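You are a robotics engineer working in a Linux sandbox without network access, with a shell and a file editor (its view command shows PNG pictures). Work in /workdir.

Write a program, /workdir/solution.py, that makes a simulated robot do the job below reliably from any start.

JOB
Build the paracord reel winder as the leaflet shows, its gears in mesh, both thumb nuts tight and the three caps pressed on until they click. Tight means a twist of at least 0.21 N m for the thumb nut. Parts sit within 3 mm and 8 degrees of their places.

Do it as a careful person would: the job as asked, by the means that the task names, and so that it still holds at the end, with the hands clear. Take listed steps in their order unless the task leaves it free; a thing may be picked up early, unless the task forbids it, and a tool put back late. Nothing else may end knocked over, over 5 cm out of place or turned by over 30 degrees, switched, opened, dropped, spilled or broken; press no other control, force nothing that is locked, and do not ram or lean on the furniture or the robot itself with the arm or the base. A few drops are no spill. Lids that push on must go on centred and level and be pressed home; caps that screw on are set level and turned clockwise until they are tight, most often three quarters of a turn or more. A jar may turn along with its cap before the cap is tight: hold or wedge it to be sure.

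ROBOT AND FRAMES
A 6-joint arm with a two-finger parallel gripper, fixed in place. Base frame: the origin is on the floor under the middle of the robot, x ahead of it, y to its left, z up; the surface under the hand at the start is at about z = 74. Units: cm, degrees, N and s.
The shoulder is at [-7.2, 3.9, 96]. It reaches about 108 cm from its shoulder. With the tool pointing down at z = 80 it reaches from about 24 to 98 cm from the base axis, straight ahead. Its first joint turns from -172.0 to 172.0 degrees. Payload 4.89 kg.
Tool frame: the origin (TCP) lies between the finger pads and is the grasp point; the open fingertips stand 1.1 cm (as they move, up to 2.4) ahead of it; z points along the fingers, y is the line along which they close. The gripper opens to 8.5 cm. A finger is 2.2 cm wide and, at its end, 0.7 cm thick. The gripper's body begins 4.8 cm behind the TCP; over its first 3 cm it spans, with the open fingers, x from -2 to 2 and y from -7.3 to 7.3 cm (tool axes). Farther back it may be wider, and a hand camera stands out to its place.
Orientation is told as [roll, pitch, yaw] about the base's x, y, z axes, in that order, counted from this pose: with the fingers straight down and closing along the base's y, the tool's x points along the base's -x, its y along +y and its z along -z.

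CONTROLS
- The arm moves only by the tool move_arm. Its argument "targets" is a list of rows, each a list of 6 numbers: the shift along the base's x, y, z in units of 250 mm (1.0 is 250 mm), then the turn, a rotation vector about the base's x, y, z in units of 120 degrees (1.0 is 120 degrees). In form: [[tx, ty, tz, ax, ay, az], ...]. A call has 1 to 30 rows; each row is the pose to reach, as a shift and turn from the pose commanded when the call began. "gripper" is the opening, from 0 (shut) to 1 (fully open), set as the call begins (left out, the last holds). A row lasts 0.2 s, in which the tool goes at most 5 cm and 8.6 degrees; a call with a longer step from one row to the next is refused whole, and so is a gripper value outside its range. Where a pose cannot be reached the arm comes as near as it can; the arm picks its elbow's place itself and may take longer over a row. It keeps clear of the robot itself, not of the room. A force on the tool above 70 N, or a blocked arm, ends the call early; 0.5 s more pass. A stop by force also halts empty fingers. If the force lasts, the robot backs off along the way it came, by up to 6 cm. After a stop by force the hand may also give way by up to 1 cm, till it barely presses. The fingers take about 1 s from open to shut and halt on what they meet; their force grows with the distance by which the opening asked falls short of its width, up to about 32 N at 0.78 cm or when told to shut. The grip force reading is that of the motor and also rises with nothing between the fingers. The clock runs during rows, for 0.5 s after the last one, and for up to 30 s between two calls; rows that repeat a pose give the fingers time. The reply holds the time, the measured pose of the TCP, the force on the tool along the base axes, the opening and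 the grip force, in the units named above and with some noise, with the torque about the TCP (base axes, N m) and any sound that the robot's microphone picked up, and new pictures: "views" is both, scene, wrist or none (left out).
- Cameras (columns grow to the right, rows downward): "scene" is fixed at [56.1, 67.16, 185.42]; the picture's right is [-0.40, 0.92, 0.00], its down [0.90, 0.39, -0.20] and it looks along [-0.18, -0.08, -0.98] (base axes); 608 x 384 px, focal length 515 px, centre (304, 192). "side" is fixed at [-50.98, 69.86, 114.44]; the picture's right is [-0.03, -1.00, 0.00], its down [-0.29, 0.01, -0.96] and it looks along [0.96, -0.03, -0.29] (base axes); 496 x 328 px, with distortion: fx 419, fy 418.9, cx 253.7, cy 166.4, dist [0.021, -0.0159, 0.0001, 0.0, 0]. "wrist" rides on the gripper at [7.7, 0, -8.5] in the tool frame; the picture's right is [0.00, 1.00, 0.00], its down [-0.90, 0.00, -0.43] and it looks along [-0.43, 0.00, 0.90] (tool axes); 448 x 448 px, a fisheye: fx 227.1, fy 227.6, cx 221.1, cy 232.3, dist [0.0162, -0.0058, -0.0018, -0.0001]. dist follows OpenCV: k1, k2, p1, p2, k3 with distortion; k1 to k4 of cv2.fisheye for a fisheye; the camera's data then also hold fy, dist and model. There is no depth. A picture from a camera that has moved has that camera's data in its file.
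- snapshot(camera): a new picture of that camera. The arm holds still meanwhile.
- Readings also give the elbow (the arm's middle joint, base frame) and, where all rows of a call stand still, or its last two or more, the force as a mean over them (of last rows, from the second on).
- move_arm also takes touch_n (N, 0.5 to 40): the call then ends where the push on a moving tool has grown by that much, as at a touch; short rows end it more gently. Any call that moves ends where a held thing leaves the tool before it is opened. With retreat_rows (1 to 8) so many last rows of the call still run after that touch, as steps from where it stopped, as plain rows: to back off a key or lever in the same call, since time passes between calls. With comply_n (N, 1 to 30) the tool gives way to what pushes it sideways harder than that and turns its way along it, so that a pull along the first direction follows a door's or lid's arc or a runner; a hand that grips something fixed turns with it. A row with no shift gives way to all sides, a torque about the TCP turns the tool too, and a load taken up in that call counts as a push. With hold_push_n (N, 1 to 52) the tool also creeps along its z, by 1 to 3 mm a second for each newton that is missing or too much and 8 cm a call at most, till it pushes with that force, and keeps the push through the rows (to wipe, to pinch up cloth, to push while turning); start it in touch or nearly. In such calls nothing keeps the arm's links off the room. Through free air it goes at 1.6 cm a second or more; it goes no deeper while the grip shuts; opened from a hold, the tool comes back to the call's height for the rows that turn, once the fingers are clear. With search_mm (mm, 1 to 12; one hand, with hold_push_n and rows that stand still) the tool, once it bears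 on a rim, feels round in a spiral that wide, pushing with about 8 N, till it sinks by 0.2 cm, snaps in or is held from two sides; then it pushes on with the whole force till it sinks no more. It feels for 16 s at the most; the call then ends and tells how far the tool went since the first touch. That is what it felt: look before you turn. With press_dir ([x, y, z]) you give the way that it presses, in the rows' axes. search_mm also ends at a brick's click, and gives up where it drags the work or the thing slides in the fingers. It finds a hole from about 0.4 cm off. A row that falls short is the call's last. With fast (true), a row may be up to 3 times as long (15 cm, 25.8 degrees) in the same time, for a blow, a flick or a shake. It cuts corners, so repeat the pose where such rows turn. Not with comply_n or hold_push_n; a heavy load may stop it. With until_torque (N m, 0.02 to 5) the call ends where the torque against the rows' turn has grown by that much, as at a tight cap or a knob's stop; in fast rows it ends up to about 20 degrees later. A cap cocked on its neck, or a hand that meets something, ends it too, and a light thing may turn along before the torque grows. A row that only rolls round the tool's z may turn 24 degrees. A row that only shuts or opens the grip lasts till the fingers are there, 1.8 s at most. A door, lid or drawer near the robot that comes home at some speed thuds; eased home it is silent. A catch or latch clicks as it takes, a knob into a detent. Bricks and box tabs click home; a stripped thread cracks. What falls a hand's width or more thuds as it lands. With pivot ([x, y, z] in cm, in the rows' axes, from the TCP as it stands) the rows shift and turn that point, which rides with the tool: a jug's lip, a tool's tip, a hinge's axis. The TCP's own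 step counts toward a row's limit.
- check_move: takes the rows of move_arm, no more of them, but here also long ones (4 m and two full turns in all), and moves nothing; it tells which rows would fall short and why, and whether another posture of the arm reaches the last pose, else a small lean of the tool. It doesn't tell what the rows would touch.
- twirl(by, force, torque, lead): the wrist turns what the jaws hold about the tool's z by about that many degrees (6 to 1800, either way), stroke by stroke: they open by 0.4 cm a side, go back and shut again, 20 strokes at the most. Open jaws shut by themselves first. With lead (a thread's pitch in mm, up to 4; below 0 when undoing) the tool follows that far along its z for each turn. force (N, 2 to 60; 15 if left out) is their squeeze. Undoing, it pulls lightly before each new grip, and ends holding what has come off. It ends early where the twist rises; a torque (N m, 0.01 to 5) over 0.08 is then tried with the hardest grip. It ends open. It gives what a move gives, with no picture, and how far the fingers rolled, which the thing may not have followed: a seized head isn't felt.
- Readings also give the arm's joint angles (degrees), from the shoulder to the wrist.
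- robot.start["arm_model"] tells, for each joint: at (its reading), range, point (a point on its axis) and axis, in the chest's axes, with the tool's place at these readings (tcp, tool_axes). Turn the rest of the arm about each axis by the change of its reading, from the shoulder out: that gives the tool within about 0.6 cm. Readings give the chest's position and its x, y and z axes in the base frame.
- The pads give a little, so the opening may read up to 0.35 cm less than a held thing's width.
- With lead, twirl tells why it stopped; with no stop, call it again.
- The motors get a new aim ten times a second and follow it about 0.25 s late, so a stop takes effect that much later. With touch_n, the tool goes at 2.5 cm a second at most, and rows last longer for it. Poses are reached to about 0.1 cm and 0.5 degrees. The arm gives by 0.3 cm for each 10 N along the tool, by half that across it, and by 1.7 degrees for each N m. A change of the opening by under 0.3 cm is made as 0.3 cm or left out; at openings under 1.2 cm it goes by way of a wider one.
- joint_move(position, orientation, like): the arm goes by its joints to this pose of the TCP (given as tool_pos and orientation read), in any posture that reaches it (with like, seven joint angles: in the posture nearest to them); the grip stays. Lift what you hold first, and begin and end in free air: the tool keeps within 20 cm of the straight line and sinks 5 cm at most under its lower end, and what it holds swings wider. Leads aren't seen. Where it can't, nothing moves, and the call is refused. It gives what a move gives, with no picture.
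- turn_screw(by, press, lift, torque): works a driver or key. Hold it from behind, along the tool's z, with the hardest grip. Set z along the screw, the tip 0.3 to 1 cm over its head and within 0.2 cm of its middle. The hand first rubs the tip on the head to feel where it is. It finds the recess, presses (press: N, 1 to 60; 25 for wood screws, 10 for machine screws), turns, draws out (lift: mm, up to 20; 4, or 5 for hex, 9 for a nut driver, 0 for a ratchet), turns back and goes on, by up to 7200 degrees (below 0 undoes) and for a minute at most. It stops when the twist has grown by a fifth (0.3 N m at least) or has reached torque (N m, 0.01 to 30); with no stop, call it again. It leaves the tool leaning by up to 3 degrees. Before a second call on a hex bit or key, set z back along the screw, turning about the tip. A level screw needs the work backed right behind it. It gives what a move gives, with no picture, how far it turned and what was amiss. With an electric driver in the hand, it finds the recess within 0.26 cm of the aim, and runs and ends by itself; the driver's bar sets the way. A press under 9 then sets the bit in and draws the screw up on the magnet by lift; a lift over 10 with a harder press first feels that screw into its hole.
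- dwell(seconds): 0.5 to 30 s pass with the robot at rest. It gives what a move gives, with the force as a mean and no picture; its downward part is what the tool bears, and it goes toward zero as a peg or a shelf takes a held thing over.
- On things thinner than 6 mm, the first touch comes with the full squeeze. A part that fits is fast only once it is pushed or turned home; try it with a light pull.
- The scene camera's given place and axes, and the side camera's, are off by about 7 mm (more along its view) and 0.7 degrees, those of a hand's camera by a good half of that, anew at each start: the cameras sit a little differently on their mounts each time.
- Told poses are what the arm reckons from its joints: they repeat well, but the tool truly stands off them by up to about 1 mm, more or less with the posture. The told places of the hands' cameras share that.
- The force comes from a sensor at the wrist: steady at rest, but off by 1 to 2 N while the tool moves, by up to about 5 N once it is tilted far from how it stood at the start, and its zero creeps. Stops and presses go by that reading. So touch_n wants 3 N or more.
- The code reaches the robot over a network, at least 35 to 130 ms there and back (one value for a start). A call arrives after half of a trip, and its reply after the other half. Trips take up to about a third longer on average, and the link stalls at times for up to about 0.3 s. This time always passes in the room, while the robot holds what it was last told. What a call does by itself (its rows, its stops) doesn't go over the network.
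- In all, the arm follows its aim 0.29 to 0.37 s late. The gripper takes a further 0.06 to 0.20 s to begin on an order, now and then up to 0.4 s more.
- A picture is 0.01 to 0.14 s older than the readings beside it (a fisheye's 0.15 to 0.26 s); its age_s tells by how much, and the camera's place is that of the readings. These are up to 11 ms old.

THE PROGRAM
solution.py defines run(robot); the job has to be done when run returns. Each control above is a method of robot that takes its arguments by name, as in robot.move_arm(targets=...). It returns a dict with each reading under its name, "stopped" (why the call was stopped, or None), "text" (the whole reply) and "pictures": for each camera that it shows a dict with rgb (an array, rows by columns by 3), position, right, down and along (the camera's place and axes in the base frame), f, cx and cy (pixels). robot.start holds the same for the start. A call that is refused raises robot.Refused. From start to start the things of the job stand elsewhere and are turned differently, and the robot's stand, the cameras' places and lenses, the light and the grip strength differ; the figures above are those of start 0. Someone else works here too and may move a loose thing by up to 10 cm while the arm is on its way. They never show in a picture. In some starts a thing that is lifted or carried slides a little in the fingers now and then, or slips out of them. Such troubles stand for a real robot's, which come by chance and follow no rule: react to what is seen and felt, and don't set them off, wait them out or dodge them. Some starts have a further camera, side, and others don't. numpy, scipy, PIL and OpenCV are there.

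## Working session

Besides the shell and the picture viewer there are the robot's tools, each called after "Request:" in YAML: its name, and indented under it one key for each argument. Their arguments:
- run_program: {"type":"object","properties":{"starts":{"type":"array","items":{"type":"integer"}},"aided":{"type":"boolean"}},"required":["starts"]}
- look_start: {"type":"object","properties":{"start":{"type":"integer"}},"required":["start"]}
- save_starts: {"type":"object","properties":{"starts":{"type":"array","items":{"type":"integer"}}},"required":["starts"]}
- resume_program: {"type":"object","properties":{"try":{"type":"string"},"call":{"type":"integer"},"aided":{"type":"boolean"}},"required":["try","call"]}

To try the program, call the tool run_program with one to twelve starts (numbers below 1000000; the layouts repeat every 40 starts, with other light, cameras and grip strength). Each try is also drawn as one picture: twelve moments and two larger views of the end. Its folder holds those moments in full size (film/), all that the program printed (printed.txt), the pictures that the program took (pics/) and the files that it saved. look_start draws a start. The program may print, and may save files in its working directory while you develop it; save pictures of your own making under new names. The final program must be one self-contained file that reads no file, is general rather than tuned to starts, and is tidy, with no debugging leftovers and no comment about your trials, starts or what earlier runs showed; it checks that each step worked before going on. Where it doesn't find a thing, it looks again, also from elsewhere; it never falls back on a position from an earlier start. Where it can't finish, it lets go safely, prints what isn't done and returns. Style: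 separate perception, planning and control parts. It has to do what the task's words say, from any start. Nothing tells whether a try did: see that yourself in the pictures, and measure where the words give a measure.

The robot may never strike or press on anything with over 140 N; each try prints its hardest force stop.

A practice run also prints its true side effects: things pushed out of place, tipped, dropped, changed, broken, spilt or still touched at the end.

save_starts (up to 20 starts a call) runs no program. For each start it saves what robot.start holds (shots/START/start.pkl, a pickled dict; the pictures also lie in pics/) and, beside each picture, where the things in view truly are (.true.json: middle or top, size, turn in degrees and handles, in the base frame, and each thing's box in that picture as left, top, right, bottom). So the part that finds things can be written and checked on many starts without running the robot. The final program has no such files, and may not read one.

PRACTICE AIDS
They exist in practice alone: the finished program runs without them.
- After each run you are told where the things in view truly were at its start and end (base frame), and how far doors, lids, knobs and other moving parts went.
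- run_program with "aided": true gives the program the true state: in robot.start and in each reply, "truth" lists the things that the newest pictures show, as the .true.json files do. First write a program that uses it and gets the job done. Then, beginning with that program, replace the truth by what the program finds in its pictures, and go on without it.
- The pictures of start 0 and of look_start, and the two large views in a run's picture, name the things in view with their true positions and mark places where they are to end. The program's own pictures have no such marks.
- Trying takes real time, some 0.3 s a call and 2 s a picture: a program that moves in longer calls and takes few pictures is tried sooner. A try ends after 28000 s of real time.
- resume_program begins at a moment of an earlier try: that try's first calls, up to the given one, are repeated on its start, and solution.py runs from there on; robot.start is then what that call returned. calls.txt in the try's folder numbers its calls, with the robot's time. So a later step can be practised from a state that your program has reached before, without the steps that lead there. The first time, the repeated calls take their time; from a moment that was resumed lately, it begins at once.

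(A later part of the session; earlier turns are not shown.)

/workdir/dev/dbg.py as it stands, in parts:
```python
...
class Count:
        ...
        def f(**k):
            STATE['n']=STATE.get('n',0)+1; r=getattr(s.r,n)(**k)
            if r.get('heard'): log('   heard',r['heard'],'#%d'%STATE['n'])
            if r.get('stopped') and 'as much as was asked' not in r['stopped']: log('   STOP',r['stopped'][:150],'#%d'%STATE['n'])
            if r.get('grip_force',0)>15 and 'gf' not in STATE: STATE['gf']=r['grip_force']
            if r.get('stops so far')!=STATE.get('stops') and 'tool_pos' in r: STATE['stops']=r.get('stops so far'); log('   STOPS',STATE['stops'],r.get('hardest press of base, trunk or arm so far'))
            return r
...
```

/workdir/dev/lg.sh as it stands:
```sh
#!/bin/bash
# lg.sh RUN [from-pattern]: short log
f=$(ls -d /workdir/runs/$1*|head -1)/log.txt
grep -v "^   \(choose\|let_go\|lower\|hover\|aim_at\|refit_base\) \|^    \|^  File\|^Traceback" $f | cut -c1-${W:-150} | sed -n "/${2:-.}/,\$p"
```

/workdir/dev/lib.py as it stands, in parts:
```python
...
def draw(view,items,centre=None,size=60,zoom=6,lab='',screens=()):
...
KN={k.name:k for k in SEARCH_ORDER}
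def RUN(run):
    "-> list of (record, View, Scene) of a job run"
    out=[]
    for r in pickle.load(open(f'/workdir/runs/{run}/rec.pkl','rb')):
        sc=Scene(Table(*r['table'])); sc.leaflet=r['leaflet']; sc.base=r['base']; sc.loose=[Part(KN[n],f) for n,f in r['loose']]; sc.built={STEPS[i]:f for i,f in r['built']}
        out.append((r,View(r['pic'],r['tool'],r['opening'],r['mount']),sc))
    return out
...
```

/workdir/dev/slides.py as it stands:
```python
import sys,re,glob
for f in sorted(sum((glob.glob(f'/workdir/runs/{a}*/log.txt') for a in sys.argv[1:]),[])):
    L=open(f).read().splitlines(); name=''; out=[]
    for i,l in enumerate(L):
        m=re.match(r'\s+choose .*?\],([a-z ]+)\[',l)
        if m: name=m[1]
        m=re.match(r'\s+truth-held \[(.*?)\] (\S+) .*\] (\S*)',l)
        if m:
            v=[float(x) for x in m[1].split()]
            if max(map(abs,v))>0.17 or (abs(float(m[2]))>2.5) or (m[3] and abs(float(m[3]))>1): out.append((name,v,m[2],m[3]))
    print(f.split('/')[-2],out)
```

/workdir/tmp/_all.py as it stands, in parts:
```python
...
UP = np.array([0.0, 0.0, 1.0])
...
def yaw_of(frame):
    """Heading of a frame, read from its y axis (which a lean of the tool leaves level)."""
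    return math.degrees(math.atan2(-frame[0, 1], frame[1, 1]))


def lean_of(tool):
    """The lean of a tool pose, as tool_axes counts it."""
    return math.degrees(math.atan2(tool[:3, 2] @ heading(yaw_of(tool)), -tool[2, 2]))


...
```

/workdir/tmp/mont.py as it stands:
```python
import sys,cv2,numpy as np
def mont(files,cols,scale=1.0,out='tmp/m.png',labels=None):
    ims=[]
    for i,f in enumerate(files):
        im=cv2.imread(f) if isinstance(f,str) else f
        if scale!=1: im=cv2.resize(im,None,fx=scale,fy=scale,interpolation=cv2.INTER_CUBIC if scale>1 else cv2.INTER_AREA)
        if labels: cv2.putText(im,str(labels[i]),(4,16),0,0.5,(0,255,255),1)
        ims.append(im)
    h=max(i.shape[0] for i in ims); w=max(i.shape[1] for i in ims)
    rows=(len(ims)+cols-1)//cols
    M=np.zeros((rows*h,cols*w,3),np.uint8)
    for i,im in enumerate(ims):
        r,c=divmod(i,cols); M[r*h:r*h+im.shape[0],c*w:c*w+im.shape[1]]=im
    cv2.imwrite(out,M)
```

Request:
run_program:
  starts: [4,5,6,7,8,9,10,11]
  aided: true

```text
start 4: the program ran to its end; ended at 893 s after 347 calls; force stops 0; side effects: wind reel is still touched; picture: runs/022_start4/film.png
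truly, at the start (base frame, cm): winder base middle [39.8, 64.1, 79.4], turned -41.0 degrees; shaft bush middle [10.1, 63.7, 74.4], turned 5.0 degrees; large gear middle [15.1, 80.4, 76.3], turned 41.0 degrees; shaft bush middle [14.6, 67.2, 74.4], turned -128.0 degrees; middle gear middle [4.3, 75.7, 75.2], turned -174.0 degrees; shaft bush middle [-6.5, 79.8, 74.4], turned -124.0 degrees; small gear middle [23.8, 87.5, 76.3], turned 95.0 degrees; pillar middle [28.2, 62.9, 75.7], turned -101.0 degrees; pillar middle [20.0, 71.8, 75.7], turned -147.0 degrees; bridge plate middle [26.5, 52.9, 75.6], turned -38.0 degrees; crank middle [45.9, 35.0, 76.0], turned -51.0 degrees; winder reel middle [53.7, 42.6, 76.0], turned 63.0 degrees; cord guide middle [58.4, 50.4, 78.9], turned -36.0 degrees; shaft cap middle [53.0, 30.5, 74.7], turned 146.0 degrees; shaft cap middle [68.8, 40.6, 74.7], turned 71.0 degrees; shaft cap middle [42.0, 31.1, 74.7], turned 162.0 degrees
truly, at the end (base frame, cm): winder base middle [39.8, 64.1, 79.4], turned -41.0 degrees; shaft bush middle [42.1, 62.1, 75.8], turned 11.0 degrees; large gear middle [34.2, 68.9, 78.6], turned 49.0 degrees; shaft bush middle [34.3, 68.9, 75.8], turned -126.0 degrees; middle gear middle [38.6, 65.1, 77.5], turned -168.0 degrees; shaft bush middle [38.6, 65.1, 75.8], turned -125.0 degrees; small gear middle [42.1, 62.1, 78.6], turned 139.0 degrees; pillar middle [47.0, 57.9, 77.1], turned -103.0 degrees; pillar middle [30.0, 72.6, 77.1], turned -148.0 degrees; bridge plate middle [38.5, 65.3, 79.2], turned -41.0 degrees; crank middle [45.9, 35.0, 76.0], turned -51.0 degrees; winder reel middle [42.2, 62.1, 81.8], turned 49.0 degrees; cord guide middle [58.4, 50.4, 78.9], turned -36.0 degrees; shaft cap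 middle [53.0, 30.5, 74.7], turned 146.0 degrees; shaft cap middle [68.8, 40.6, 74.7], turned 71.0 degrees; shaft cap middle [42.0, 31.1, 74.7], turned 162.0 degrees
<run_path>.Trouble: stuck with a part
grip 20.6 built 11 sim 893 real 668 calls 347

start 5: the program ran to its end; ended at 1017 s after 408 calls; force stops 0; side effects: none; picture: runs/022_start5/film.png
truly, at the start (base frame, cm): winder base middle [50.4, 66.9, 79.4], turned -54.0 degrees; shaft bush middle [39.7, 95.0, 74.4], turned -119.0 degrees; large gear middle [20.0, 72.2, 76.3], turned 58.0 degrees; shaft bush middle [26.0, 62.1, 74.4], turned 37.0 degrees; middle gear middle [11.7, 82.1, 75.2], turned 114.0 degrees; shaft bush middle [29.1, 71.1, 74.4], turned 68.0 degrees; small gear middle [34.2, 64.5, 76.3], turned -147.0 degrees; pillar middle [20.4, 96.4, 75.7], turned 46.0 degrees; pillar middle [43.2, 60.3, 75.7], turned 165.0 degrees; bridge plate middle [37.9, 49.2, 75.6], turned -46.0 degrees; crank middle [30.4, 82.8, 76.0], turned -175.0 degrees; winder reel middle [55.3, 44.2, 76.0], turned 146.0 degrees; cord guide middle [78.6, 44.1, 78.9], turned -26.0 degrees; shaft cap middle [61.9, 30.8, 74.7], turned -91.0 degrees; shaft cap middle [76.8, 59.4, 74.7], turned -124.0 degrees; shaft cap middle [88.4, 59.4, 74.7], turned 113.0 degrees
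truly, at the end (base frame, cm): winder base middle [50.3, 66.8, 79.4], turned -54.0 degrees; shaft bush middle [52.1, 64.4, 75.8], turned -115.0 degrees; large gear middle [46.0, 72.8, 78.6], turned 36.0 degrees; shaft bush middle [46.1, 72.8, 75.8], turned 32.0 degrees; middle gear middle [49.4, 68.0, 77.5], turned 116.0 degrees; shaft bush middle [49.4, 68.1, 75.8], turned 64.0 degrees; small gear middle [52.0, 64.4, 78.6], turned -144.0 degrees; pillar middle [55.9, 59.2, 77.1], turned 41.0 degrees; pillar middle [42.8, 77.3, 77.1], turned 161.0 degrees; bridge plate middle [49.3, 68.2, 79.2], turned -54.0 degrees; crank middle [44.7, 71.8, 81.8], turned 36.0 degrees; winder reel middle [52.1, 64.4, 81.8], turned 126.0 degrees; cord guide middle [58.2, 55.9, 78.8], turned 126.0 degrees; shaft cap middle [46.0, 72.7, 82.1], turned -56.0 degrees; shaft cap middle [52.1, 64.4, 84.7], turned -149.0 degrees; shaft cap middle [49.4, 68.1, 80.7], turned 48.0 degrees
grip 41.5 built 17 sim 1017 real 758 calls 408

start 6: the program ran to its end; ended at 518 s after 200 calls; force stops 0; side effects: wind base is still touched; wind nut is still touched; picture: runs/022_start6/film.png
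truly, at the start (base frame, cm): winder base middle [44.0, 63.5, 79.4], turned 126.0 degrees; shaft bush middle [31.5, 62.3, 74.4], turned 166.0 degrees; large gear middle [22.4, 79.3, 76.3], turned 39.0 degrees; shaft bush middle [34.4, 91.9, 74.4], turned 89.0 degrees; middle gear middle [18.2, 92.6, 75.2], turned -121.0 degrees; shaft bush middle [15.9, 61.2, 74.4], turned 151.0 degrees; small gear middle [10.6, 76.1, 76.3], turned 168.0 degrees; pillar middle [24.0, 70.2, 75.7], turned -130.0 degrees; pillar middle [15.0, 82.1, 75.7], turned 72.0 degrees; bridge plate middle [32.0, 50.4, 75.6], turned -48.0 degrees; crank middle [64.2, 46.9, 76.0], turned 84.0 degrees; winder reel middle [54.9, 43.0, 76.0], turned 58.0 degrees; cord guide middle [75.6, 51.2, 78.9], turned -40.0 degrees; shaft cap middle [50.9, 36.4, 74.7], turned -94.0 degrees; shaft cap middle [44.7, 37.7, 74.7], turned 6.0 degrees; shaft cap middle [59.8, 35.9, 74.7], turned -109.0 degrees
truly, at the end (base frame, cm): winder base middle [44.0, 61.7, 79.4], turned 124.0 degrees; shaft bush middle [48.1, 55.6, 75.8], turned 161.0 degrees; large gear middle [48.1, 55.6, 78.6], turned 35.0 degrees; shaft bush middle [42.3, 64.2, 75.8], turned 92.0 degrees; middle gear middle [44.9, 60.4, 77.5], turned -106.0 degrees; shaft bush middle [44.9, 60.4, 75.8], turned 146.0 degrees; small gear middle [42.3, 64.2, 78.6], turned 123.0 degrees; pillar middle [51.2, 51.0, 77.1], turned -136.0 degrees; pillar middle [38.8, 69.6, 77.1], turned 10.0 degrees; bridge plate middle [45.0, 60.2, 79.2], turned 124.0 degrees; crank middle [64.2, 46.9, 76.0], turned 84.0 degrees; winder reel middle [54.9, 43.0, 76.0], turned 58.0 degrees; cord guide middle [75.6, 51.2, 78.9], turned -40.0 degrees; shaft cap middle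 [50.9, 36.4, 74.7], turned -94.0 degrees; shaft cap middle [44.7, 37.7, 74.7], turned 6.0 degrees; shaft cap middle [59.8, 35.9, 74.7], turned -109.0 degrees
Refused: row 2 steps farther than a row can; nothing moved
grip 22.6 built 10 sim 518 real 369 calls 200

start 7: the program ran to its end; ended at 1013 s after 402 calls; force stops 0; side effects: none; picture: runs/022_start7/film.png
truly, at the start (base frame, cm): winder base middle [49.6, 68.0, 79.4], turned -51.0 degrees; shaft bush middle [32.6, 79.0, 74.4], turned 125.0 degrees; large gear middle [18.8, 97.2, 76.3], turned -4.0 degrees; shaft bush middle [32.0, 72.5, 74.4], turned 83.0 degrees; middle gear middle [22.9, 85.7, 75.2], turned -57.0 degrees; shaft bush middle [39.1, 92.5, 74.4], turned 170.0 degrees; small gear middle [9.5, 83.2, 76.3], turned 15.0 degrees; pillar middle [16.2, 80.9, 75.7], turned 17.0 degrees; pillar middle [25.2, 76.1, 75.7], turned -11.0 degrees; bridge plate middle [38.9, 53.1, 75.6], turned -35.0 degrees; crank middle [57.7, 47.1, 76.0], turned -157.0 degrees; winder reel middle [64.5, 40.4, 76.0], turned 124.0 degrees; cord guide middle [74.2, 45.2, 78.9], turned -46.0 degrees; shaft cap middle [84.1, 43.2, 74.7], turned -158.0 degrees; shaft cap middle [67.5, 56.5, 74.7], turned 59.0 degrees; shaft cap middle [68.9, 35.5, 74.7], turned 125.0 degrees
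truly, at the end (base frame, cm): winder base middle [49.6, 68.0, 79.4], turned -51.0 degrees; shaft bush middle [48.6, 69.2, 75.8], turned 124.0 degrees; large gear middle [45.0, 73.7, 78.6], turned 38.0 degrees; shaft bush middle [45.0, 73.7, 75.8], turned 83.0 degrees; middle gear middle [48.6, 69.2, 77.5], turned -58.0 degrees; shaft bush middle [51.4, 65.6, 75.8], turned -161.0 degrees; small gear middle [51.5, 65.6, 78.6], turned 37.0 degrees; pillar middle [41.4, 78.0, 77.1], turned 15.0 degrees; pillar middle [55.5, 60.7, 77.1], turned -12.0 degrees; bridge plate middle [48.5, 69.3, 79.2], turned -51.0 degrees; crank middle [43.7, 72.6, 81.8], turned 38.0 degrees; winder reel middle [51.5, 65.7, 81.8], turned 126.0 degrees; cord guide middle [58.0, 57.5, 78.8], turned -51.0 degrees; shaft cap middle [51.5, 65.6, 84.7], turned -168.0 degrees; shaft cap middle [44.9, 73.7, 82.1], turned 58.0 degrees; shaft cap middle [48.6, 69.2, 80.7], turned 119.0 degrees
grip 24.6 built 17 sim 1013 real 751 calls 402

start 8: the program ran to its end; ended at 718 s after 279 calls; force stops 0; side effects: none; picture: runs/022_start8/film.png
truly, at the start (base frame, cm): winder base middle [78.0, 11.8, 79.4], turned -85.0 degrees; shaft bush middle [79.9, 36.7, 74.4], turned 147.0 degrees; large gear middle [61.5, 52.9, 76.3], turned -124.0 degrees; shaft bush middle [61.2, 38.9, 74.4], turned -15.0 degrees; middle gear middle [96.1, 44.1, 75.2], turned 153.0 degrees; shaft bush middle [59.3, 42.9, 74.4], turned 171.0 degrees; small gear middle [68.8, 38.4, 76.3], turned 62.0 degrees; pillar middle [70.3, 56.0, 75.7], turned -119.0 degrees; pillar middle [85.1, 52.4, 75.7], turned 42.0 degrees; bridge plate middle [57.7, 12.8, 75.6], turned -89.0 degrees; crank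 middle [65.9, 22.7, 76.0], turned -66.0 degrees; winder reel middle [80.1, -11.4, 76.0], turned 125.0 degrees; cord guide middle [77.5, -21.2, 78.9], turned -104.0 degrees; shaft cap middle [69.5, -15.6, 74.7], turned 52.0 degrees; shaft cap middle [58.7, -28.6, 74.7], turned -118.0 degrees; shaft cap middle [67.6, 3.9, 74.7], turned 127.0 degrees
truly, at the end (base frame, cm): winder base middle [78.0, 11.8, 79.4], turned -85.0 degrees; shaft bush middle [77.3, 19.2, 75.8], turned 152.0 degrees; large gear middle [77.4, 19.1, 78.6], turned -85.0 degrees; shaft bush middle [77.8, 13.4, 75.8], turned -10.0 degrees; middle gear middle [77.8, 13.4, 77.5], turned 105.0 degrees; shaft bush middle [78.3, 8.8, 75.8], turned 177.0 degrees; small gear middle [78.3, 8.8, 78.6], turned 94.0 degrees; pillar middle [76.8, 24.7, 77.1], turned -114.0 degrees; pillar middle [78.8, 2.4, 77.1], turned 46.0 degrees; bridge plate middle [77.8, 13.5, 79.2], turned -85.0 degrees; crank middle [65.9, 22.7, 76.0], turned -66.0 degrees; winder reel middle [80.1, -11.4, 76.0], turned 125.0 degrees; cord guide middle [77.5, -21.2, 78.9], turned -104.0 degrees; shaft cap middle [69.5, -15.6, 74.7], turned 52.0 degrees; shaft cap middle [58.7, -28.6, 74.7], turned -118.0 degrees; shaft cap middle [67.6, 3.9, 74.7], turned 127.0 degrees
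<run_path>.Trouble: a thumb nut is not to be found
grip 35.9 built 10 sim 718 real 501 calls 279

start 9: the program ran to its end; ended at 891 s after 346 calls; force stops 0; side effects: wind crank is still touched; picture: runs/022_start9/film.png
truly, at the start (base frame, cm): winder base middle [63.7, 58.1, 79.4], turned -40.0 degrees; shaft bush middle [37.9, 63.3, 74.4], turned -9.0 degrees; large gear middle [47.4, 77.2, 76.3], turned 54.0 degrees; shaft bush middle [28.4, 64.3, 74.4], turned 144.0 degrees; middle gear middle [33.8, 86.9, 75.2], turned 163.0 degrees; shaft bush middle [37.7, 69.8, 74.4], turned 103.0 degrees; small gear middle [27.3, 71.7, 76.3], turned -51.0 degrees; pillar middle [20.6, 73.4, 75.7], turned -86.0 degrees; pillar middle [42.8, 67.1, 75.7], turned -93.0 degrees; bridge plate middle [49.6, 52.5, 75.6], turned -42.0 degrees; crank middle [67.3, 40.2, 76.0], turned 140.0 degrees; winder reel middle [76.0, 35.6, 76.0], turned -17.0 degrees; cord guide middle [95.5, 50.9, 78.9], turned -46.0 degrees; shaft cap middle [58.8, 35.6, 74.7], turned -73.0 degrees; shaft cap middle [75.0, 24.6, 74.7], turned 176.0 degrees; shaft cap middle [79.0, 45.1, 74.7], turned 28.0 degrees
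truly, at the end (base frame, cm): winder base middle [63.7, 58.1, 79.4], turned -40.0 degrees; shaft bush middle [66.0, 56.1, 75.8], turned -17.0 degrees; large gear middle [58.1, 62.8, 78.6], turned 50.0 degrees; shaft bush middle [62.5, 59.1, 75.8], turned 144.0 degrees; middle gear middle [62.6, 59.1, 77.5], turned 174.0 degrees; shaft bush middle [58.1, 62.8, 75.8], turned 110.0 degrees; small gear middle [66.1, 56.2, 78.6], turned -48.0 degrees; pillar middle [53.8, 66.4, 77.1], turned -86.0 degrees; pillar middle [70.9, 52.0, 77.1], turned -94.0 degrees; bridge plate middle [62.4, 59.3, 79.2], turned -40.0 degrees; crank middle [56.9, 61.3, 81.9], turned 50.0 degrees; winder reel middle [66.1, 56.1, 81.8], turned -46.0 degrees; cord guide middle [95.5, 50.9, 78.9], turned -46.0 degrees; shaft cap middle [58.8, 35.6, 74.7], turned -73.0 degrees; shaft cap middle [75.0, 24.6, 74.7], turned 176.0 degrees; shaft cap middle [79.0, 45.1, 74.7], turned 28.0 degrees
<run_path>.Trouble: stuck with a part
grip 34.9 built 12 sim 890 real 688 calls 346

start 10: the program ran to its end; ended at 959 s after 402 calls; force stops 0; side effects: none; picture: runs/022_start10/film.png
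truly, at the start (base frame, cm): winder base middle [48.0, 54.8, 79.4], turned -45.0 degrees; shaft bush middle [8.2, 67.7, 74.4], turned -92.0 degrees; large gear middle [32.8, 84.8, 76.3], turned 34.0 degrees; shaft bush middle [25.6, 50.2, 74.4], turned -163.0 degrees; middle gear middle [26.1, 62.2, 75.2], turned 160.0 degrees; shaft bush middle [41.6, 72.4, 74.4], turned -103.0 degrees; small gear middle [25.5, 74.4, 76.3], turned 80.0 degrees; pillar middle [29.1, 69.4, 75.7], turned -156.0 degrees; pillar middle [34.5, 56.6, 75.7], turned 125.0 degrees; bridge plate middle [39.2, 44.2, 75.6], turned -45.0 degrees; crank middle [67.0, 25.4, 76.0], turned 55.0 degrees; winder reel middle [77.2, 22.8, 76.0], turned -46.0 degrees; cord guide middle [81.8, 37.8, 78.9], turned -69.0 degrees; shaft cap middle [60.4, 28.9, 74.7], turned 40.0 degrees; shaft cap middle [65.1, 43.6, 74.7], turned -71.0 degrees; shaft cap middle [70.7, 16.1, 74.7], turned -169.0 degrees
truly, at the end (base frame, cm): winder base middle [48.0, 54.8, 79.4], turned -45.0 degrees; shaft bush middle [50.1, 52.7, 75.8], turned -90.0 degrees; large gear middle [42.8, 60.1, 78.6], turned 44.0 degrees; shaft bush middle [46.9, 55.9, 75.8], turned -159.0 degrees; middle gear middle [46.9, 55.9, 77.5], turned 165.0 degrees; shaft bush middle [42.9, 60.0, 75.8], turned -98.0 degrees; small gear middle [50.1, 52.7, 78.6], turned 46.0 degrees; pillar middle [38.8, 64.1, 77.1], turned -151.0 degrees; pillar middle [54.6, 48.1, 77.1], turned 130.0 degrees; bridge plate middle [46.7, 56.0, 79.2], turned -46.0 degrees; crank middle [41.7, 58.9, 81.8], turned 44.0 degrees; winder reel middle [50.1, 52.6, 81.8], turned -45.0 degrees; cord guide middle [81.8, 37.8, 78.9], turned -69.0 degrees; shaft cap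 middle [46.9, 55.9, 80.7], turned 45.0 degrees; shaft cap middle [42.8, 60.0, 82.1], turned -66.0 degrees; shaft cap middle [64.5, 34.5, 75.2], turned -100.0 degrees
<run_path>.Trouble: the fingers did not close on the cap
grip 23.2 built 15 sim 959 real 699 calls 402

start 11: the program ran to its end; ended at 987 s after 403 calls; force stops 0; side effects: none; picture: runs/022_start11/film.png
truly, at the start (base frame, cm): winder base middle [46.8, 54.4, 79.4], turned -45.0 degrees; shaft bush middle [28.9, 58.5, 74.4], turned -50.0 degrees; large gear middle [35.8, 92.7, 76.3], turned -127.0 degrees; shaft bush middle [18.9, 57.7, 74.4], turned 81.0 degrees; middle gear middle [27.5, 87.4, 75.2], turned -87.0 degrees; shaft bush middle [10.1, 72.7, 74.4], turned 173.0 degrees; small gear middle [22.5, 62.7, 76.3], turned -164.0 degrees; pillar middle [12.8, 57.8, 75.7], turned -52.0 degrees; pillar middle [25.7, 74.6, 75.7], turned 149.0 degrees; bridge plate middle [32.8, 45.6, 75.6], turned -47.0 degrees; crank middle [50.9, 61.7, 76.0], turned -42.0 degrees; winder reel middle [57.7, 16.3, 76.0], turned -116.0 degrees; cord guide middle [60.2, 36.9, 78.9], turned -39.0 degrees; shaft cap middle [47.6, 42.4, 74.7], turned -38.0 degrees; shaft cap middle [51.6, 33.7, 74.7], turned -47.0 degrees; shaft cap middle [39.4, 49.5, 74.7], turned -91.0 degrees
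truly, at the end (base frame, cm): winder base middle [46.8, 54.4, 79.4], turned -45.0 degrees; shaft bush middle [48.9, 52.3, 75.8], turned -62.0 degrees; large gear middle [41.6, 59.7, 78.6], turned -135.0 degrees; shaft bush middle [41.6, 59.7, 75.8], turned 85.0 degrees; middle gear middle [45.7, 55.6, 77.5], turned -95.0 degrees; shaft bush middle [45.7, 55.6, 75.8], turned 177.0 degrees; small gear middle [48.9, 52.3, 78.6], turned -135.0 degrees; pillar middle [37.6, 63.7, 77.1], turned -47.0 degrees; pillar middle [53.5, 47.8, 77.1], turned 154.0 degrees; bridge plate middle [45.6, 55.7, 79.2], turned -45.0 degrees; crank middle [40.5, 58.5, 81.8], turned 45.0 degrees; winder reel middle [48.9, 52.4, 81.8], turned -137.0 degrees; cord guide middle [56.2, 44.9, 78.8], turned -45.0 degrees; shaft cap middle [48.9, 52.3, 84.7], turned -63.0 degrees; shaft cap middle [41.6, 59.6, 82.1], turned -43.0 degrees; shaft cap middle [45.7, 55.5, 80.7], turned -28.0 degrees
grip 29.8 built 17 sim 987 real 712 calls 403
```

```bash
cd /workdir; python3 dev/slides.py 022; for s in 4 5 6 7 8 9 10 11; do echo "== $s"; grep "STOP\|!\|give\|feel\|wiggle\|heard\|search" runs/022_start$s/log.txt | grep -v "torque grew\|heard snap\|! fit\|! choose" | cut -c1-120; done
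```

```text
022_start10 [('cap', [-5.59, 1.92, 5.49], '0', '90')]
022_start11 [('small gear', [0.09, 0.06, -0.06], '8', '0'), ('reel', [0.12, -0.0, 0.03], '-7', '0')]
022_start4 []
022_start5 [('bush', [0.09, -0.02, -0.01], '-0', '3')]
022_start6 [('middle gear', [3.26, -0.92, 5.49], '8', '0')]
022_start7 [('large gear', [0.26, -0.0, -0.02], '-0', '0'), ('cap', [0.27, 0.05, -0.05], '0', '0'), ('cap', [0.21, -0.05, -0.06], '-0', '0')]
022_start8 [('bush', [2.08, 3.59, 5.54], '0', '0')]
022_start9 [('crank', [0.42, 0.04, 1.23], '0', '20'), ('crank', [0.61, 0.0, 0.9], '0', '12')]
== 4
   give_way () -> None t118 #45 F3.0 w1.82  foot[-7.27 -0.09  7.06]
   wiggle ([38.47 65.25 79.21],1.50) -> None t409 #156 F5.4 w3.99  foot[-1.79  0.07  4.79]
  ! take the fingers did not close on the thumb nut
   search (thumb nut,[73.6 53.1 74. ],(_)) -> None t469 #179 F0.0 w4.75 
   wiggle ([42.24 62.08 79.76],12.00) -> None t865 #339 F3.6 w6.11  foot[2.94 0.03 5.76]
   wiggle ([42.23 62.11 79.75],12.00) -> None t873 #341 F4.1 w6.11  foot[2.9  0.14 5.75]
   wiggle ([42.29 62.22 79.75],12.00) -> None t882 #343 F6.6 w6.11  foot[2.9  0.15 5.75]
   wiggle ([42.3  62.23 79.74],12.00) -> None t890 #345 F3.6 w6.11  foot[2.91 0.14 5.74]
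  ! recover stuck with a part
== 5
   give_way () -> None t368 #144 F7.3 w1.80  foot[9.46 0.03 6.84]
   STOP stopped in row 10: it sank and bears again, or is held from two sides; the commanded pose is now the measured on
   feel_round () -> None t377 #146 F3.5 w1.80 S foot[9.69 0.02 1.42]
   give_way () -> None t381 #148 F7.8 w1.80  foot[9.7  0.05 1.42]
   give_way () -> None t889 #356 F5.6 w2.36  foot[-7.35 -0.08  7.47]
== 6
   STOP stopped in row 5: the held thing left the tool; the commanded pose is now the measured one #94
  ! hover the arm was stopped: stopped in row 5: the held thing left the tool; the commanded pose is now the measured on
   search (middle gear,[22.59 87.69 74.  ]) -> None t254 #97 F0.0 w8.50 
   wiggle ([44.97 62.25 79.75],1.50) -> None t427 #163 F1.9 w4.01  foot[-1.74  0.01  4.8 ]
   give_way () -> None t484 #186 F7.1 w2.76  foot[-12.8   -0.11   6.53]
   STOP stopped in row 4: the held thing left the tool; the commanded pose is now the measured one #196
== 7
   wiggle ([48.63 69.25 79.22],1.50) -> None t414 #156 F3.6 w4.00  foot[-1.76 -0.01  4.78]
   wiggle ([44.98 73.6  80.75],12.00) -> None t866 #339 F6.4 w3.08  foot[-7.35 -0.02  5.75]
   give_way () -> None t902 #355 F8.0 w2.36  foot[-7.38  0.03  7.48]
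   give_way () -> None t938 #370 F4.7 w2.40  foot[-1.67 -0.02  6.1 ]
== 8
   STOP stopped in row 11: the held thing left the tool; the commanded pose is now the measured one #68
  ! hover the arm was stopped: stopped in row 11: the held thing left the tool; the commanded pose is now the measured o
   search (bush,[68.19 26.91 74.  ]) -> None t181 #71 F0.0 w8.50 
   STOP stopped in row 18: the held thing left the tool; the commanded pose is now the measured one #254
  ! hover the arm was stopped: stopped in row 18: the held thing left the tool; the commanded pose is now the measured o
  ! search a thumb nut is not to be found
  ! recover a thumb nut is not to be found
    self.search(part.kind, near * (1, 1, 0) + self.scene.table.z * UP)
  File "solution.py", line 1482, in search
== 9
   give_way () -> None t120 #45 F0.4 w1.77  foot[-7.38 -0.02  5.55]
   wiggle ([62.51 59.23 79.25],1.50) -> None t424 #156 F2.4 w4.00  foot[-1.82 -0.01  4.85]
   wiggle ([58.27 62.97 81.09],12.00) -> None t863 #338 F4.5 w3.07  foot[-7.34  0.2   6.93]
   wiggle ([58.32 62.95 80.92],12.00) -> None t871 #340 F4.6 w3.07  foot[-7.35  0.19  6.89]
   wiggle ([58.29 62.95 80.89],12.00) -> None t880 #342 F4.7 w3.07  foot[-7.37  0.17  6.88]
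   wiggle ([58.27 62.96 80.85],12.00) -> None t888 #344 F4.5 w3.07  foot[-7.37  0.18  6.85]
  ! recover stuck with a part
== 10
   give_way () -> None t884 #364 F5.5 w2.40  foot[-1.66 -0.03  6.11]
   STOP stopped in row 15: the held thing left the tool; the commanded pose is now the measured one #376
  ! hover the arm was stopped: stopped in row 15: the held thing left the tool; the commanded pose is now the measured o
   search (cap,[58.51 37.76 74.  ]) -> None t914 #379 F0.0 w8.50 
  ! take the fingers did not close on the cap
  ! take the fingers did not close on the cap
  ! take the fingers did not close on the cap
== 11
   search (small gear,[22.51 62.71 74.  ],(_)) -> None t131 #49 F0.0 w3.82 
   wiggle ([45.6  55.65 79.23],1.50) -> None t411 #157 F3.7 w4.00  foot[-1.81  0.06  4.84]
   give_way () -> None t904 #366 F5.1 w2.41  foot[-1.77  0.01  6.04]
  ! take the fingers did not close on the cord guide
```

```bash
cd /workdir
cat > tmp/t2.py <<'E'
exec(open('/workdir/dev/lib.py').read())
ims=[]
for run,n0 in (('022_start10',376),('022_start8',254),('022_start6',186)):
    R=[x for x in RUN(run) if x[0]['n']>=n0-3]
    print([(r['caller'],r['n']) for r,_,_ in R][:6])
    for r,v,sc in [x for x in R if x[0]['n']>=n0][:3]:
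        ims.append(draw(v,[],None,224,1,f"{run} {r['caller']} {r['n']}"))
        print([(t['name'],t['centre'],t.get('tilt')) for t in r['truth'] if t.get('tilt') or 'nut' in t['name']])
while len(ims)<9: ims.append(ims[0]*0)
cv2.imwrite('tmp/o.png',np.vstack([np.hstack(ims[i:i+3]) for i in (0,3)]))
E
python3 tmp/t2.py; W=140 dev/lg.sh 022_start8 'nut@' | head -8;  W=140 dev/lg.sh 022_start6 'plate@' | head -14
```

```text
[('take', 374), ('recover', 377), ('look_at', 379), ('aim_at', 381), ('aim_at', 388), ('aim_at', 390)]
[('crank', [41.7, 58.9, 81.8], 3), ('shaft cap', [63.6, 34.8, 75.2], 90)]
[('crank', [41.7, 58.9, 81.8], 3), ('shaft cap', [63.6, 34.8, 75.2], 90)]
[('crank', [41.7, 58.9, 81.8], 3), ('shaft cap', [63.6, 34.8, 75.2], 90)]
[('take', 252), ('recover', 255), ('look_at', 257), ('look_at', 259), ('look_at', 261), ('look_at', 263)]
[]
[]
[]
[('confirm', 190)]
[]
   fit (thumb nut@-12.9) -> None t636 #247 F-0.4 w0.00 
   fit_held  -> ([ 0.71 -0.03  2.88]/-90.1,0.71) 
   take  -> None t652 #253 F-1.1 w2.75  foot[ 37.79 -11.46   1.94]
   STOP stopped in row 18: the held thing left the tool; the commanded pose is now the measured one #254
  ! hover the arm was stopped: stopped in row 18: the held thing left the tool; the commanded pose is now the measured one
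  ! fit the arm was stopped: stopped in row 18: the held thing left the tool; the commanded pose is now the measured one
  ! search a thumb nut is not to be found
  ! recover a thumb nut is not to be found
   fit (bridge plate@-1.8) -> None t457 #175 F0.2 w0.00 
   fit_held  -> ([-0.3  -0.01  2.89]/89.8,0.67) 
   take  -> None t472 #181 F-1.0 w2.76  foot[-35.08   8.53   1.98]
   fit_held  -> ([-0.37  0.03  2.88]/89.8,0.50) 
   sink (0.95,10.00) -> False t482 #185 F9.4 w2.76 S foot[-12.84  -0.06   6.6 ]
   give_way () -> None t484 #186 F7.1 w2.76  foot[-12.8   -0.11   6.53]
   sink (0.36,10.00) -> True t485 #187 F9.8 w2.76  foot[-12.74  -0.16   6.4 ]
   confirm  -> ([ 0.01  0.1  -0.  ],0.43,0.37) t490 #190 F0.9 w3.77 
   sink (2.00,10.00,0.40) -> True t502 #194 F0.0 w3.77 
   STOP stopped in row 4: the held thing left the tool; the commanded pose is now the measured one #196
Refused: row 2 steps farther than a row can; nothing moved
```

View /workdir/tmp/o.png

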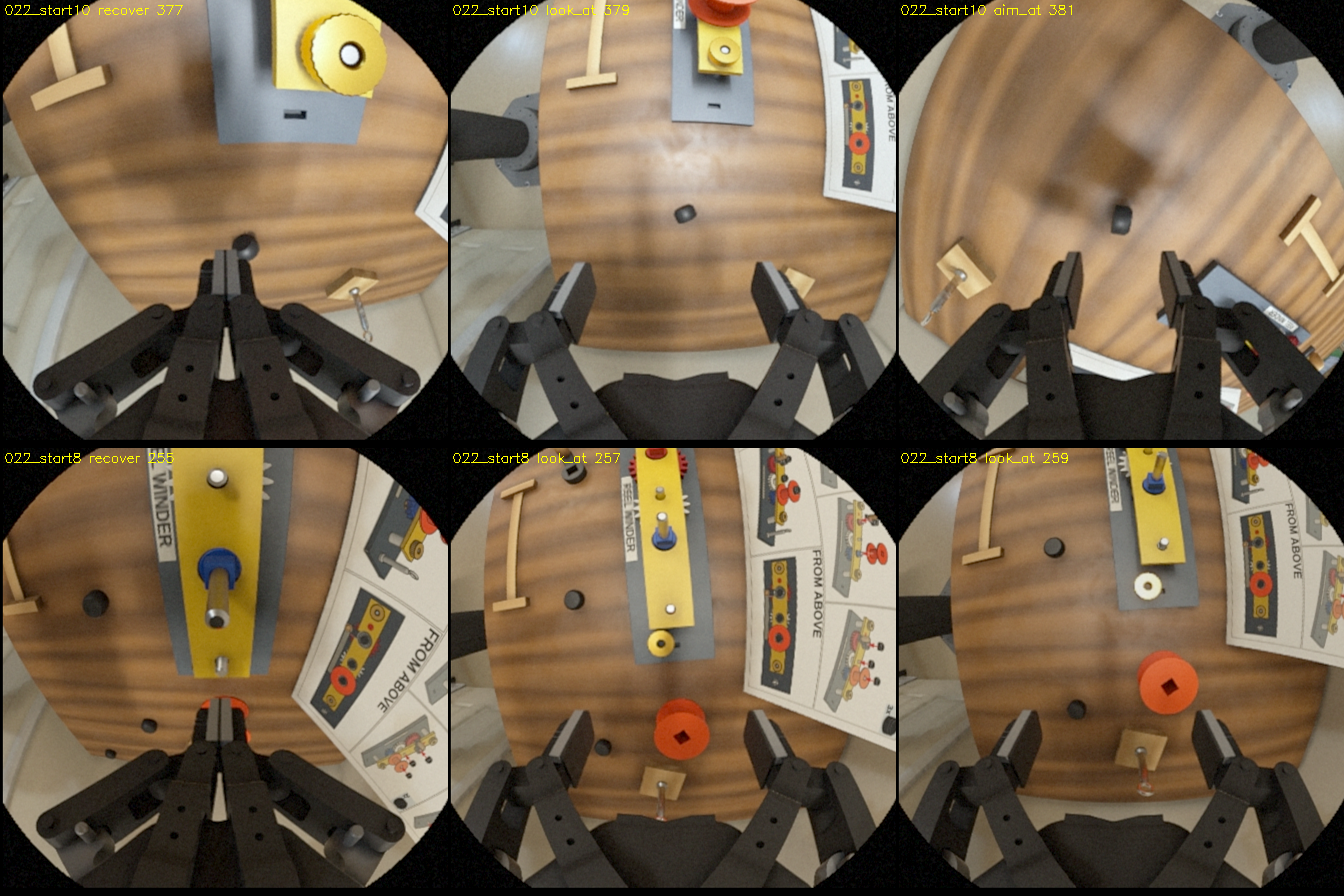

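```bash
cd /workdir && sed -n '/fit (large gear/,$p' runs/022_start6/log.txt | grep -v "^    [a-su-z~]\|^  File\|^     " | cut -c1-140 | head -60; cat > tmp/t2.py <<'E'
exec(open('/workdir/dev/lib.py').read())
R=RUN('022_start6')
for r,v,sc in R[-12:]: print(r['caller'],r['n'],[(t['centre'],t['yaw']) for t in r['truth'] if 'base' in t['name']], '%.0f %.0f'%(yaw_of(v.tool),lean_of(v.tool)))
E
python3 tmp/t2.py
```

```text
   fit (large gear@-7.4) -> None t320 #123 F0.1 w3.12 
   choose  -> (T[c0.7 lean0 yaw110 o3.8],pillar[23.97 70.18 74.  ]/0.0,True) t320 #123 F0.1 w3.12 
   aim_at  -> True t326 #125 F0.0 w3.79 
   fit_held  -> ([-0.01  0.05  3.42]/110.1,0.68) 
   take  -> None t334 #129 F-0.5 w1.75  foot[17.2  12.2   2.01]
    truth-held [ 0.03 -0.04 -0.03] 0 [1.8, 1.8, 3.4] 1
   fit_held  -> ([0.   0.1  3.42]/110.1,0.67) 
   refit_base  -> [43.85 63.56 73.96]/126.6 
   hover  -> [51.58 53.16 75.34]/-3.4 t340 #131 F0.0 w1.75  foot[-12.93  -0.01   8.3 ]
   sink (5.91,10.00) -> True t350 #134 F6.0 w1.75  foot[-12.94   0.04   1.41]
   lower  -> True t350 #134 F6.0 w1.75  foot[-12.94   0.04   1.41]
   let_go  -> None t354 #137 F0.1 w2.76 
   confirm  -> ([0.04 0.03 0.  ],0.89,0.63) t354 #137 F0.1 w2.76 
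   fit (pillar@-12.9) -> None t354 #137 F0.1 w2.76 
   choose  -> (T[c0.7 lean0 yaw0 o3.8],pillar[14.91 82.09 74.  ]/0.0,True) t354 #137 F0.1 w2.76 
   aim_at  -> True t362 #139 F0.0 w3.77 
   fit_held  -> ([-0.   -0.02  3.39]/-0.1,0.60) 
   take  -> None t370 #143 F-0.2 w1.80  foot[32.13 12.11  2.  ]
    truth-held [0.04 0.02 0.05] 0 [1.8, 1.8, 3.4] 0
   fit_held  -> ([-0.02  0.06  3.39]/-0.1,0.67) 
   refit_base  -> [44.01 63.57 73.95]/126.3 
   hover  -> [38.41 71.18 75.33]/-3.7 t376 #145 F0.0 w1.80  foot[ 9.4  -0.05  8.26]
   sink (5.96,10.00) -> True t385 #148 F4.4 w1.80  foot[ 9.51 -0.02  1.39]
   lower  -> True t385 #148 F4.4 w1.80  foot[ 9.51 -0.02  1.39]
   let_go  -> None t390 #151 F0.2 w2.76 
   confirm  -> ([-0.06  0.05  0.  ],0.79,0.58) t390 #151 F0.2 w2.76 
   fit (pillar@9.4) -> None t390 #151 F0.2 w2.76 
   choose  -> (T[c0.3 lean0 yaw-47 o6.0],bridge plate[31.89 50.42 75.2 ]/-47.5,True) t390 #151 F0.2 w2.76 
   aim_at  -> True t394 #153 F0.0 w6.07 
   fit_held  -> ([0.1  0.07 1.52]/0.1,0.76) 
   take  -> None t402 #157 F-0.9 w4.01  foot[-3.42 17.42  3.23]
    truth-held [-0.07 -0.08  0.02] -0 [25.6, 4.0, 0.8] 0
   fit_held  -> ([0.04 0.04 1.52]/0.1,0.76) 
   refit_base  -> [43.92 63.59 73.99]/126.3 
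   hover  -> [44.95 62.18 78.79]/126.3 t412 #160 F0.0 w4.01  foot[-1.77  0.01 12.32]
   sink (6.52,10.00) -> False t421 #162 F1.9 w4.01 S foot[-1.7  -0.06  5.75]
   wiggle ([44.97 62.25 79.75],1.50) -> None t427 #163 F1.9 w4.01  foot[-1.74  0.01  4.8 ]
   sink (0.16,10.00) -> True t428 #164 F6.2 w4.01  foot[-1.73 -0.    4.8 ]
   lower  -> True t428 #164 F6.2 w4.01  foot[-1.73 -0.    4.8 ]
   let_go  -> None t433 #167 F1.7 w5.04 
   confirm  -> ([0.02 0.04 0.11],0.97,0.85) t433 #167 F1.7 w5.04 
   sink (2.35,15.00,0.15) -> False t444 #170 F1.0 w0.00 S
   press  -> -0.01 t445 #171 F-0.7 w0.00 
   sink (2.35,15.00,0.15) -> False t455 #174 F15.2 w0.00 S
   press  -> -0.03 t457 #175 F0.2 w0.00 
   seat_plate  -> None t457 #175 F0.2 w0.00 
   fit (bridge plate@-1.8) -> None t457 #175 F0.2 w0.00 
   choose  -> (T[c1.3 lean-10 yaw90 o4.8],thumb nut[57.89 30.28 74.  ]/-0.0,True) t457 #175 F0.2 w0.00 
   aim_at  -> True t464 #177 F0.0 w4.75 
   fit_held  -> ([-0.3  -0.01  2.89]/89.8,0.67) 
   take  -> None t472 #181 F-1.0 w2.76  foot[-35.08   8.53   1.98]
   fit_held  -> ([-0.37  0.03  2.88]/89.8,0.50) 
   refit_base  -> [43.96 62.98 73.96]/127.0 
   hover  -> [51.76 52.64 79.56]/-3.0 t478 #183 F0.0 w2.76  foot[-12.92   0.     8.31]
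   sink (0.95,10.00) -> False t482 #185 F9.4 w2.76 S foot[-12.84  -0.06   6.6 ]
   give_way () -> None t484 #186 F7.1 w2.76  foot[-12.8   -0.11   6.53]
   sink (0.36,10.00) -> True t485 #187 F9.8 w2.76  foot[-12.74  -0.16   6.4 ]
   lower  -> True t485 #187 F9.8 w2.76  foot[-12.74  -0.16   6.4 ]
   let_go  -> None t490 #190 F0.9 w3.77 
   confirm  -> ([ 0.01  0.1  -0.  ],0.43,0.37) t490 #190 F0.9 w3.77 
aim_at 139 [([44.0, 63.5, 79.4], 126.0)] -0 0
take 142 [([44.0, 63.5, 79.4], 126.0)] -0 -0
hover 144 [([44.0, 63.5, 79.4], 126.0)] -3 -1
confirm 151 [([44.0, 63.5, 79.4], 126.0)] -4 -0
aim_at 153 [([44.0, 63.5, 79.4], 126.0)] -47 -0
take 156 [([44.0, 63.5, 79.4], 126.0)] -47 0
hover 159 [([44.0, 63.5, 79.4], 126.0)] 126 0
confirm 167 [([44.0, 63.5, 79.4], 126.0)] 126 -0
aim_at 177 [([44.6, 62.2, 79.4], 127.0)] 90 -10
take 180 [([44.6, 62.2, 79.4], 127.0)] 90 -10
hover 182 [([44.6, 62.2, 79.4], 127.0)] 87 -10
confirm 190 [([44.6, 62.2, 79.4], 127.0)] 87 -10
```

View /workdir/runs/022_start6/film.png

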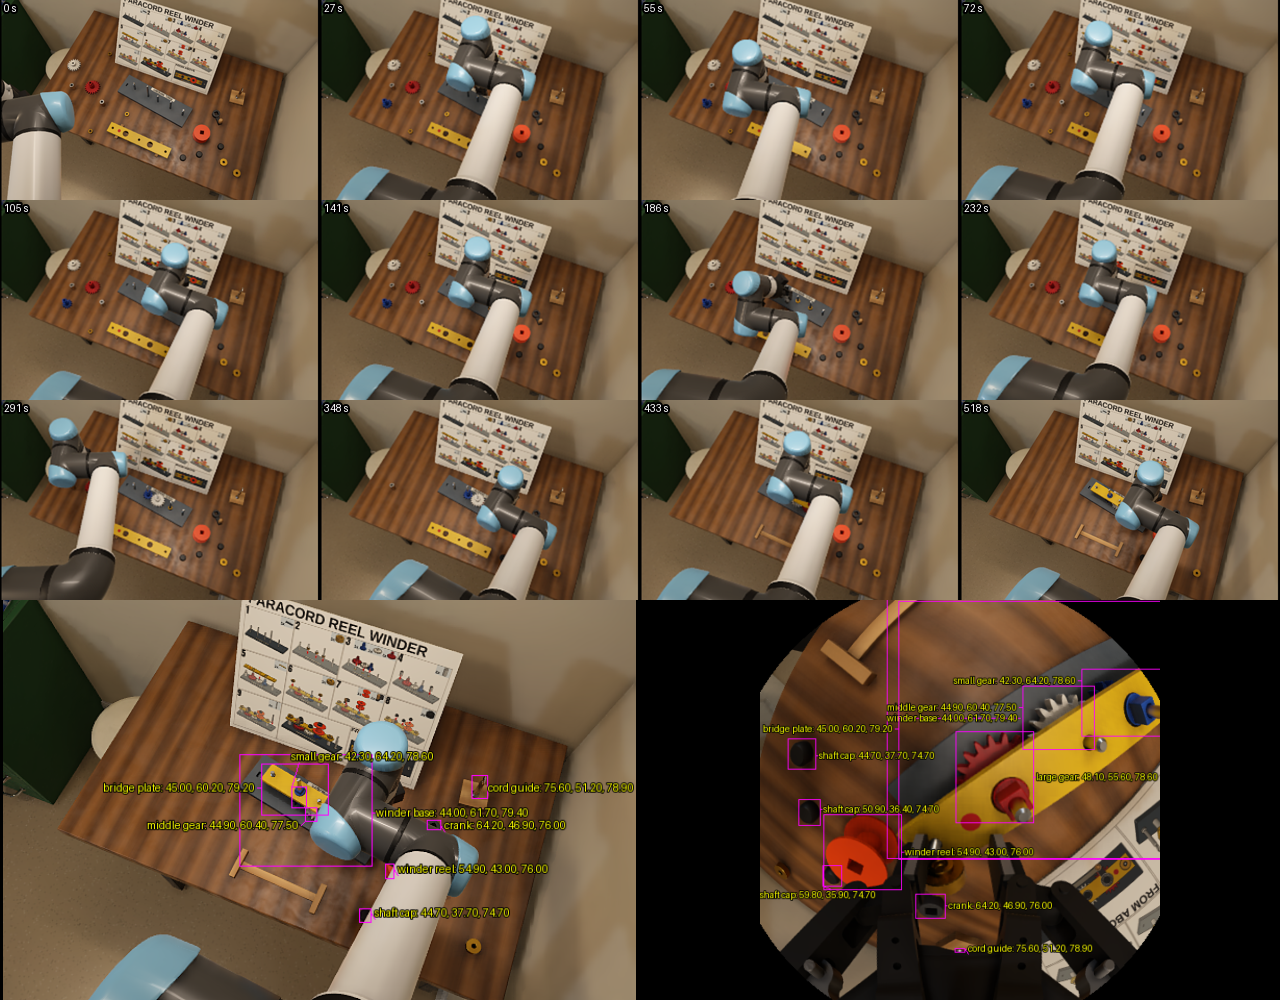

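```bash
cd /workdir && for k in "7 large.gear" "7 cap" "9 crank" "11 small.gear" "11 reel"; do set -- $k; echo "= $k"; grep -A7 "choose.*\],$2" runs/022_start$1/log.txt | grep "choose\|held\|search" | cut -c1-95 | head -12; done; cat > tmp/t2.py <<'E'
exec(open('/workdir/dev/lib.py').read())
ims=[]
for run,name in (('022_start9','crank'),('022_start11','small gear'),('022_start7','cap')):
    R=RUN(run); i=next(i for i,(r,_,_) in enumerate(R) if r['part']==name); k=KN[name]; H=R[i][0]['held']
    for j in (i-1,i):
        v=R[j][1]; f=v.tool@H; ims.append(draw(v,[(k.shape,f)],f[:3,3]+UP,75,3,f"{run} {R[j][0]['caller']}"))
cv2.imwrite('tmp/o.png',np.vstack([np.hstack(ims[0::2]),np.hstack(ims[1::2])]))
E
python3 tmp/t2.py
```

```text
= 7 large.gear
   choose  -> (T[c3.3 lean-20 yaw-64 o4.1],large gear[18.87 97.13 74.  ]/85.6,True) t269 #101 F
   fit_held  -> ([-1.08 -0.02  3.81]/-151.7,0.81) 
    truth-held [ 0.26 -0.   -0.02] -0 [6.5, 6.5, 4.7] 0
   fit_held  -> ([-1.08 -0.02  3.81]/-151.8,0.92) 
= 7 cap
   choose  -> (T[c0.7 lean0 yaw0 o4.4],cap[67.51 56.36 74.  ]/0.0,True) t872 #343 F0.4 w4.08 
   fit_held  -> ([-0.03 -0.    2.62]/-0.1,0.60) 
    truth-held [ 0.27  0.05 -0.05] 0 [2.4, 2.4, 1.4] 0
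   fit_held  -> ([0.02 0.   2.62]/-0.1,0.59) 
   choose  -> (T[c5.2 lean-20 yaw130 o4.4],cap[68.92 35.44 74.  ]/0.0,True) t909 #359 F0.0 w3.4
   fit_held  -> ([-0.65  0.03  2.78]/131.8,0.59) 
    truth-held [-0.1  -0.04  0.02] 0 [2.4, 2.4, 1.4] 0
   fit_held  -> ([-0.72  0.02  2.75]/131.8,0.62) 
   choose  -> (T[c5.6 lean30 yaw-50 o4.4],cap[84.18 43.08 74.  ]/0.0,True) t947 #375 F-0.0 w3.4
   fit_held  -> ([ 0.78 -0.    2.81]/-45.7,0.55) 
    truth-held [ 0.21 -0.05 -0.06] -0 [2.4, 2.4, 1.4] 0
   fit_held  -> ([ 0.78 -0.    2.81]/-45.7,0.51) 
= 9 crank
   choose  -> (T[c0.9 lean0 yaw140 o5.1],crank[66.06 41.05 74.  ]/140.4,True) t832 #327 F0.1 w7
   fit_held  -> ([-0.06  0.02  2.59]/0.4,0.78) 
    truth-held [0.42 0.04 1.23] 0 [6.2, 3.1, 4.0] 20
   fit_held  -> ([-0.32  0.05  2.59]/1.8,0.48) 
= 11 small.gear
   choose  -> (T[c0.7 lean0 yaw15 o4.1],small gear[23.01 69.68 74.  ]/14.8,True) t196 #76 F0.6 
   fit_held  -> ([ 0.   -0.03  4.2 ]/-0.3,0.85) 
    truth-held [ 0.09  0.06 -0.06] 8 [4.1, 4.1, 4.7] 0
   fit_held  -> ([ 0.02 -0.03  4.2 ]/-3.9,0.62) 
= 11 reel
   choose  -> (T[c1.3 lean10 yaw-67 o8.2],reel[57.66 16.29 74.  ]/63.4,True) t788 #317 F-0.1 w0
   fit_held  -> ([ 0.44 -0.05  3.19]/-130.1,0.89) 
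    truth-held [ 0.12 -0.    0.03] -7 [6.2, 6.2, 4.1] 0
   fit_held  -> ([ 0.47 -0.02  3.19]/-124.5,0.86) 
```

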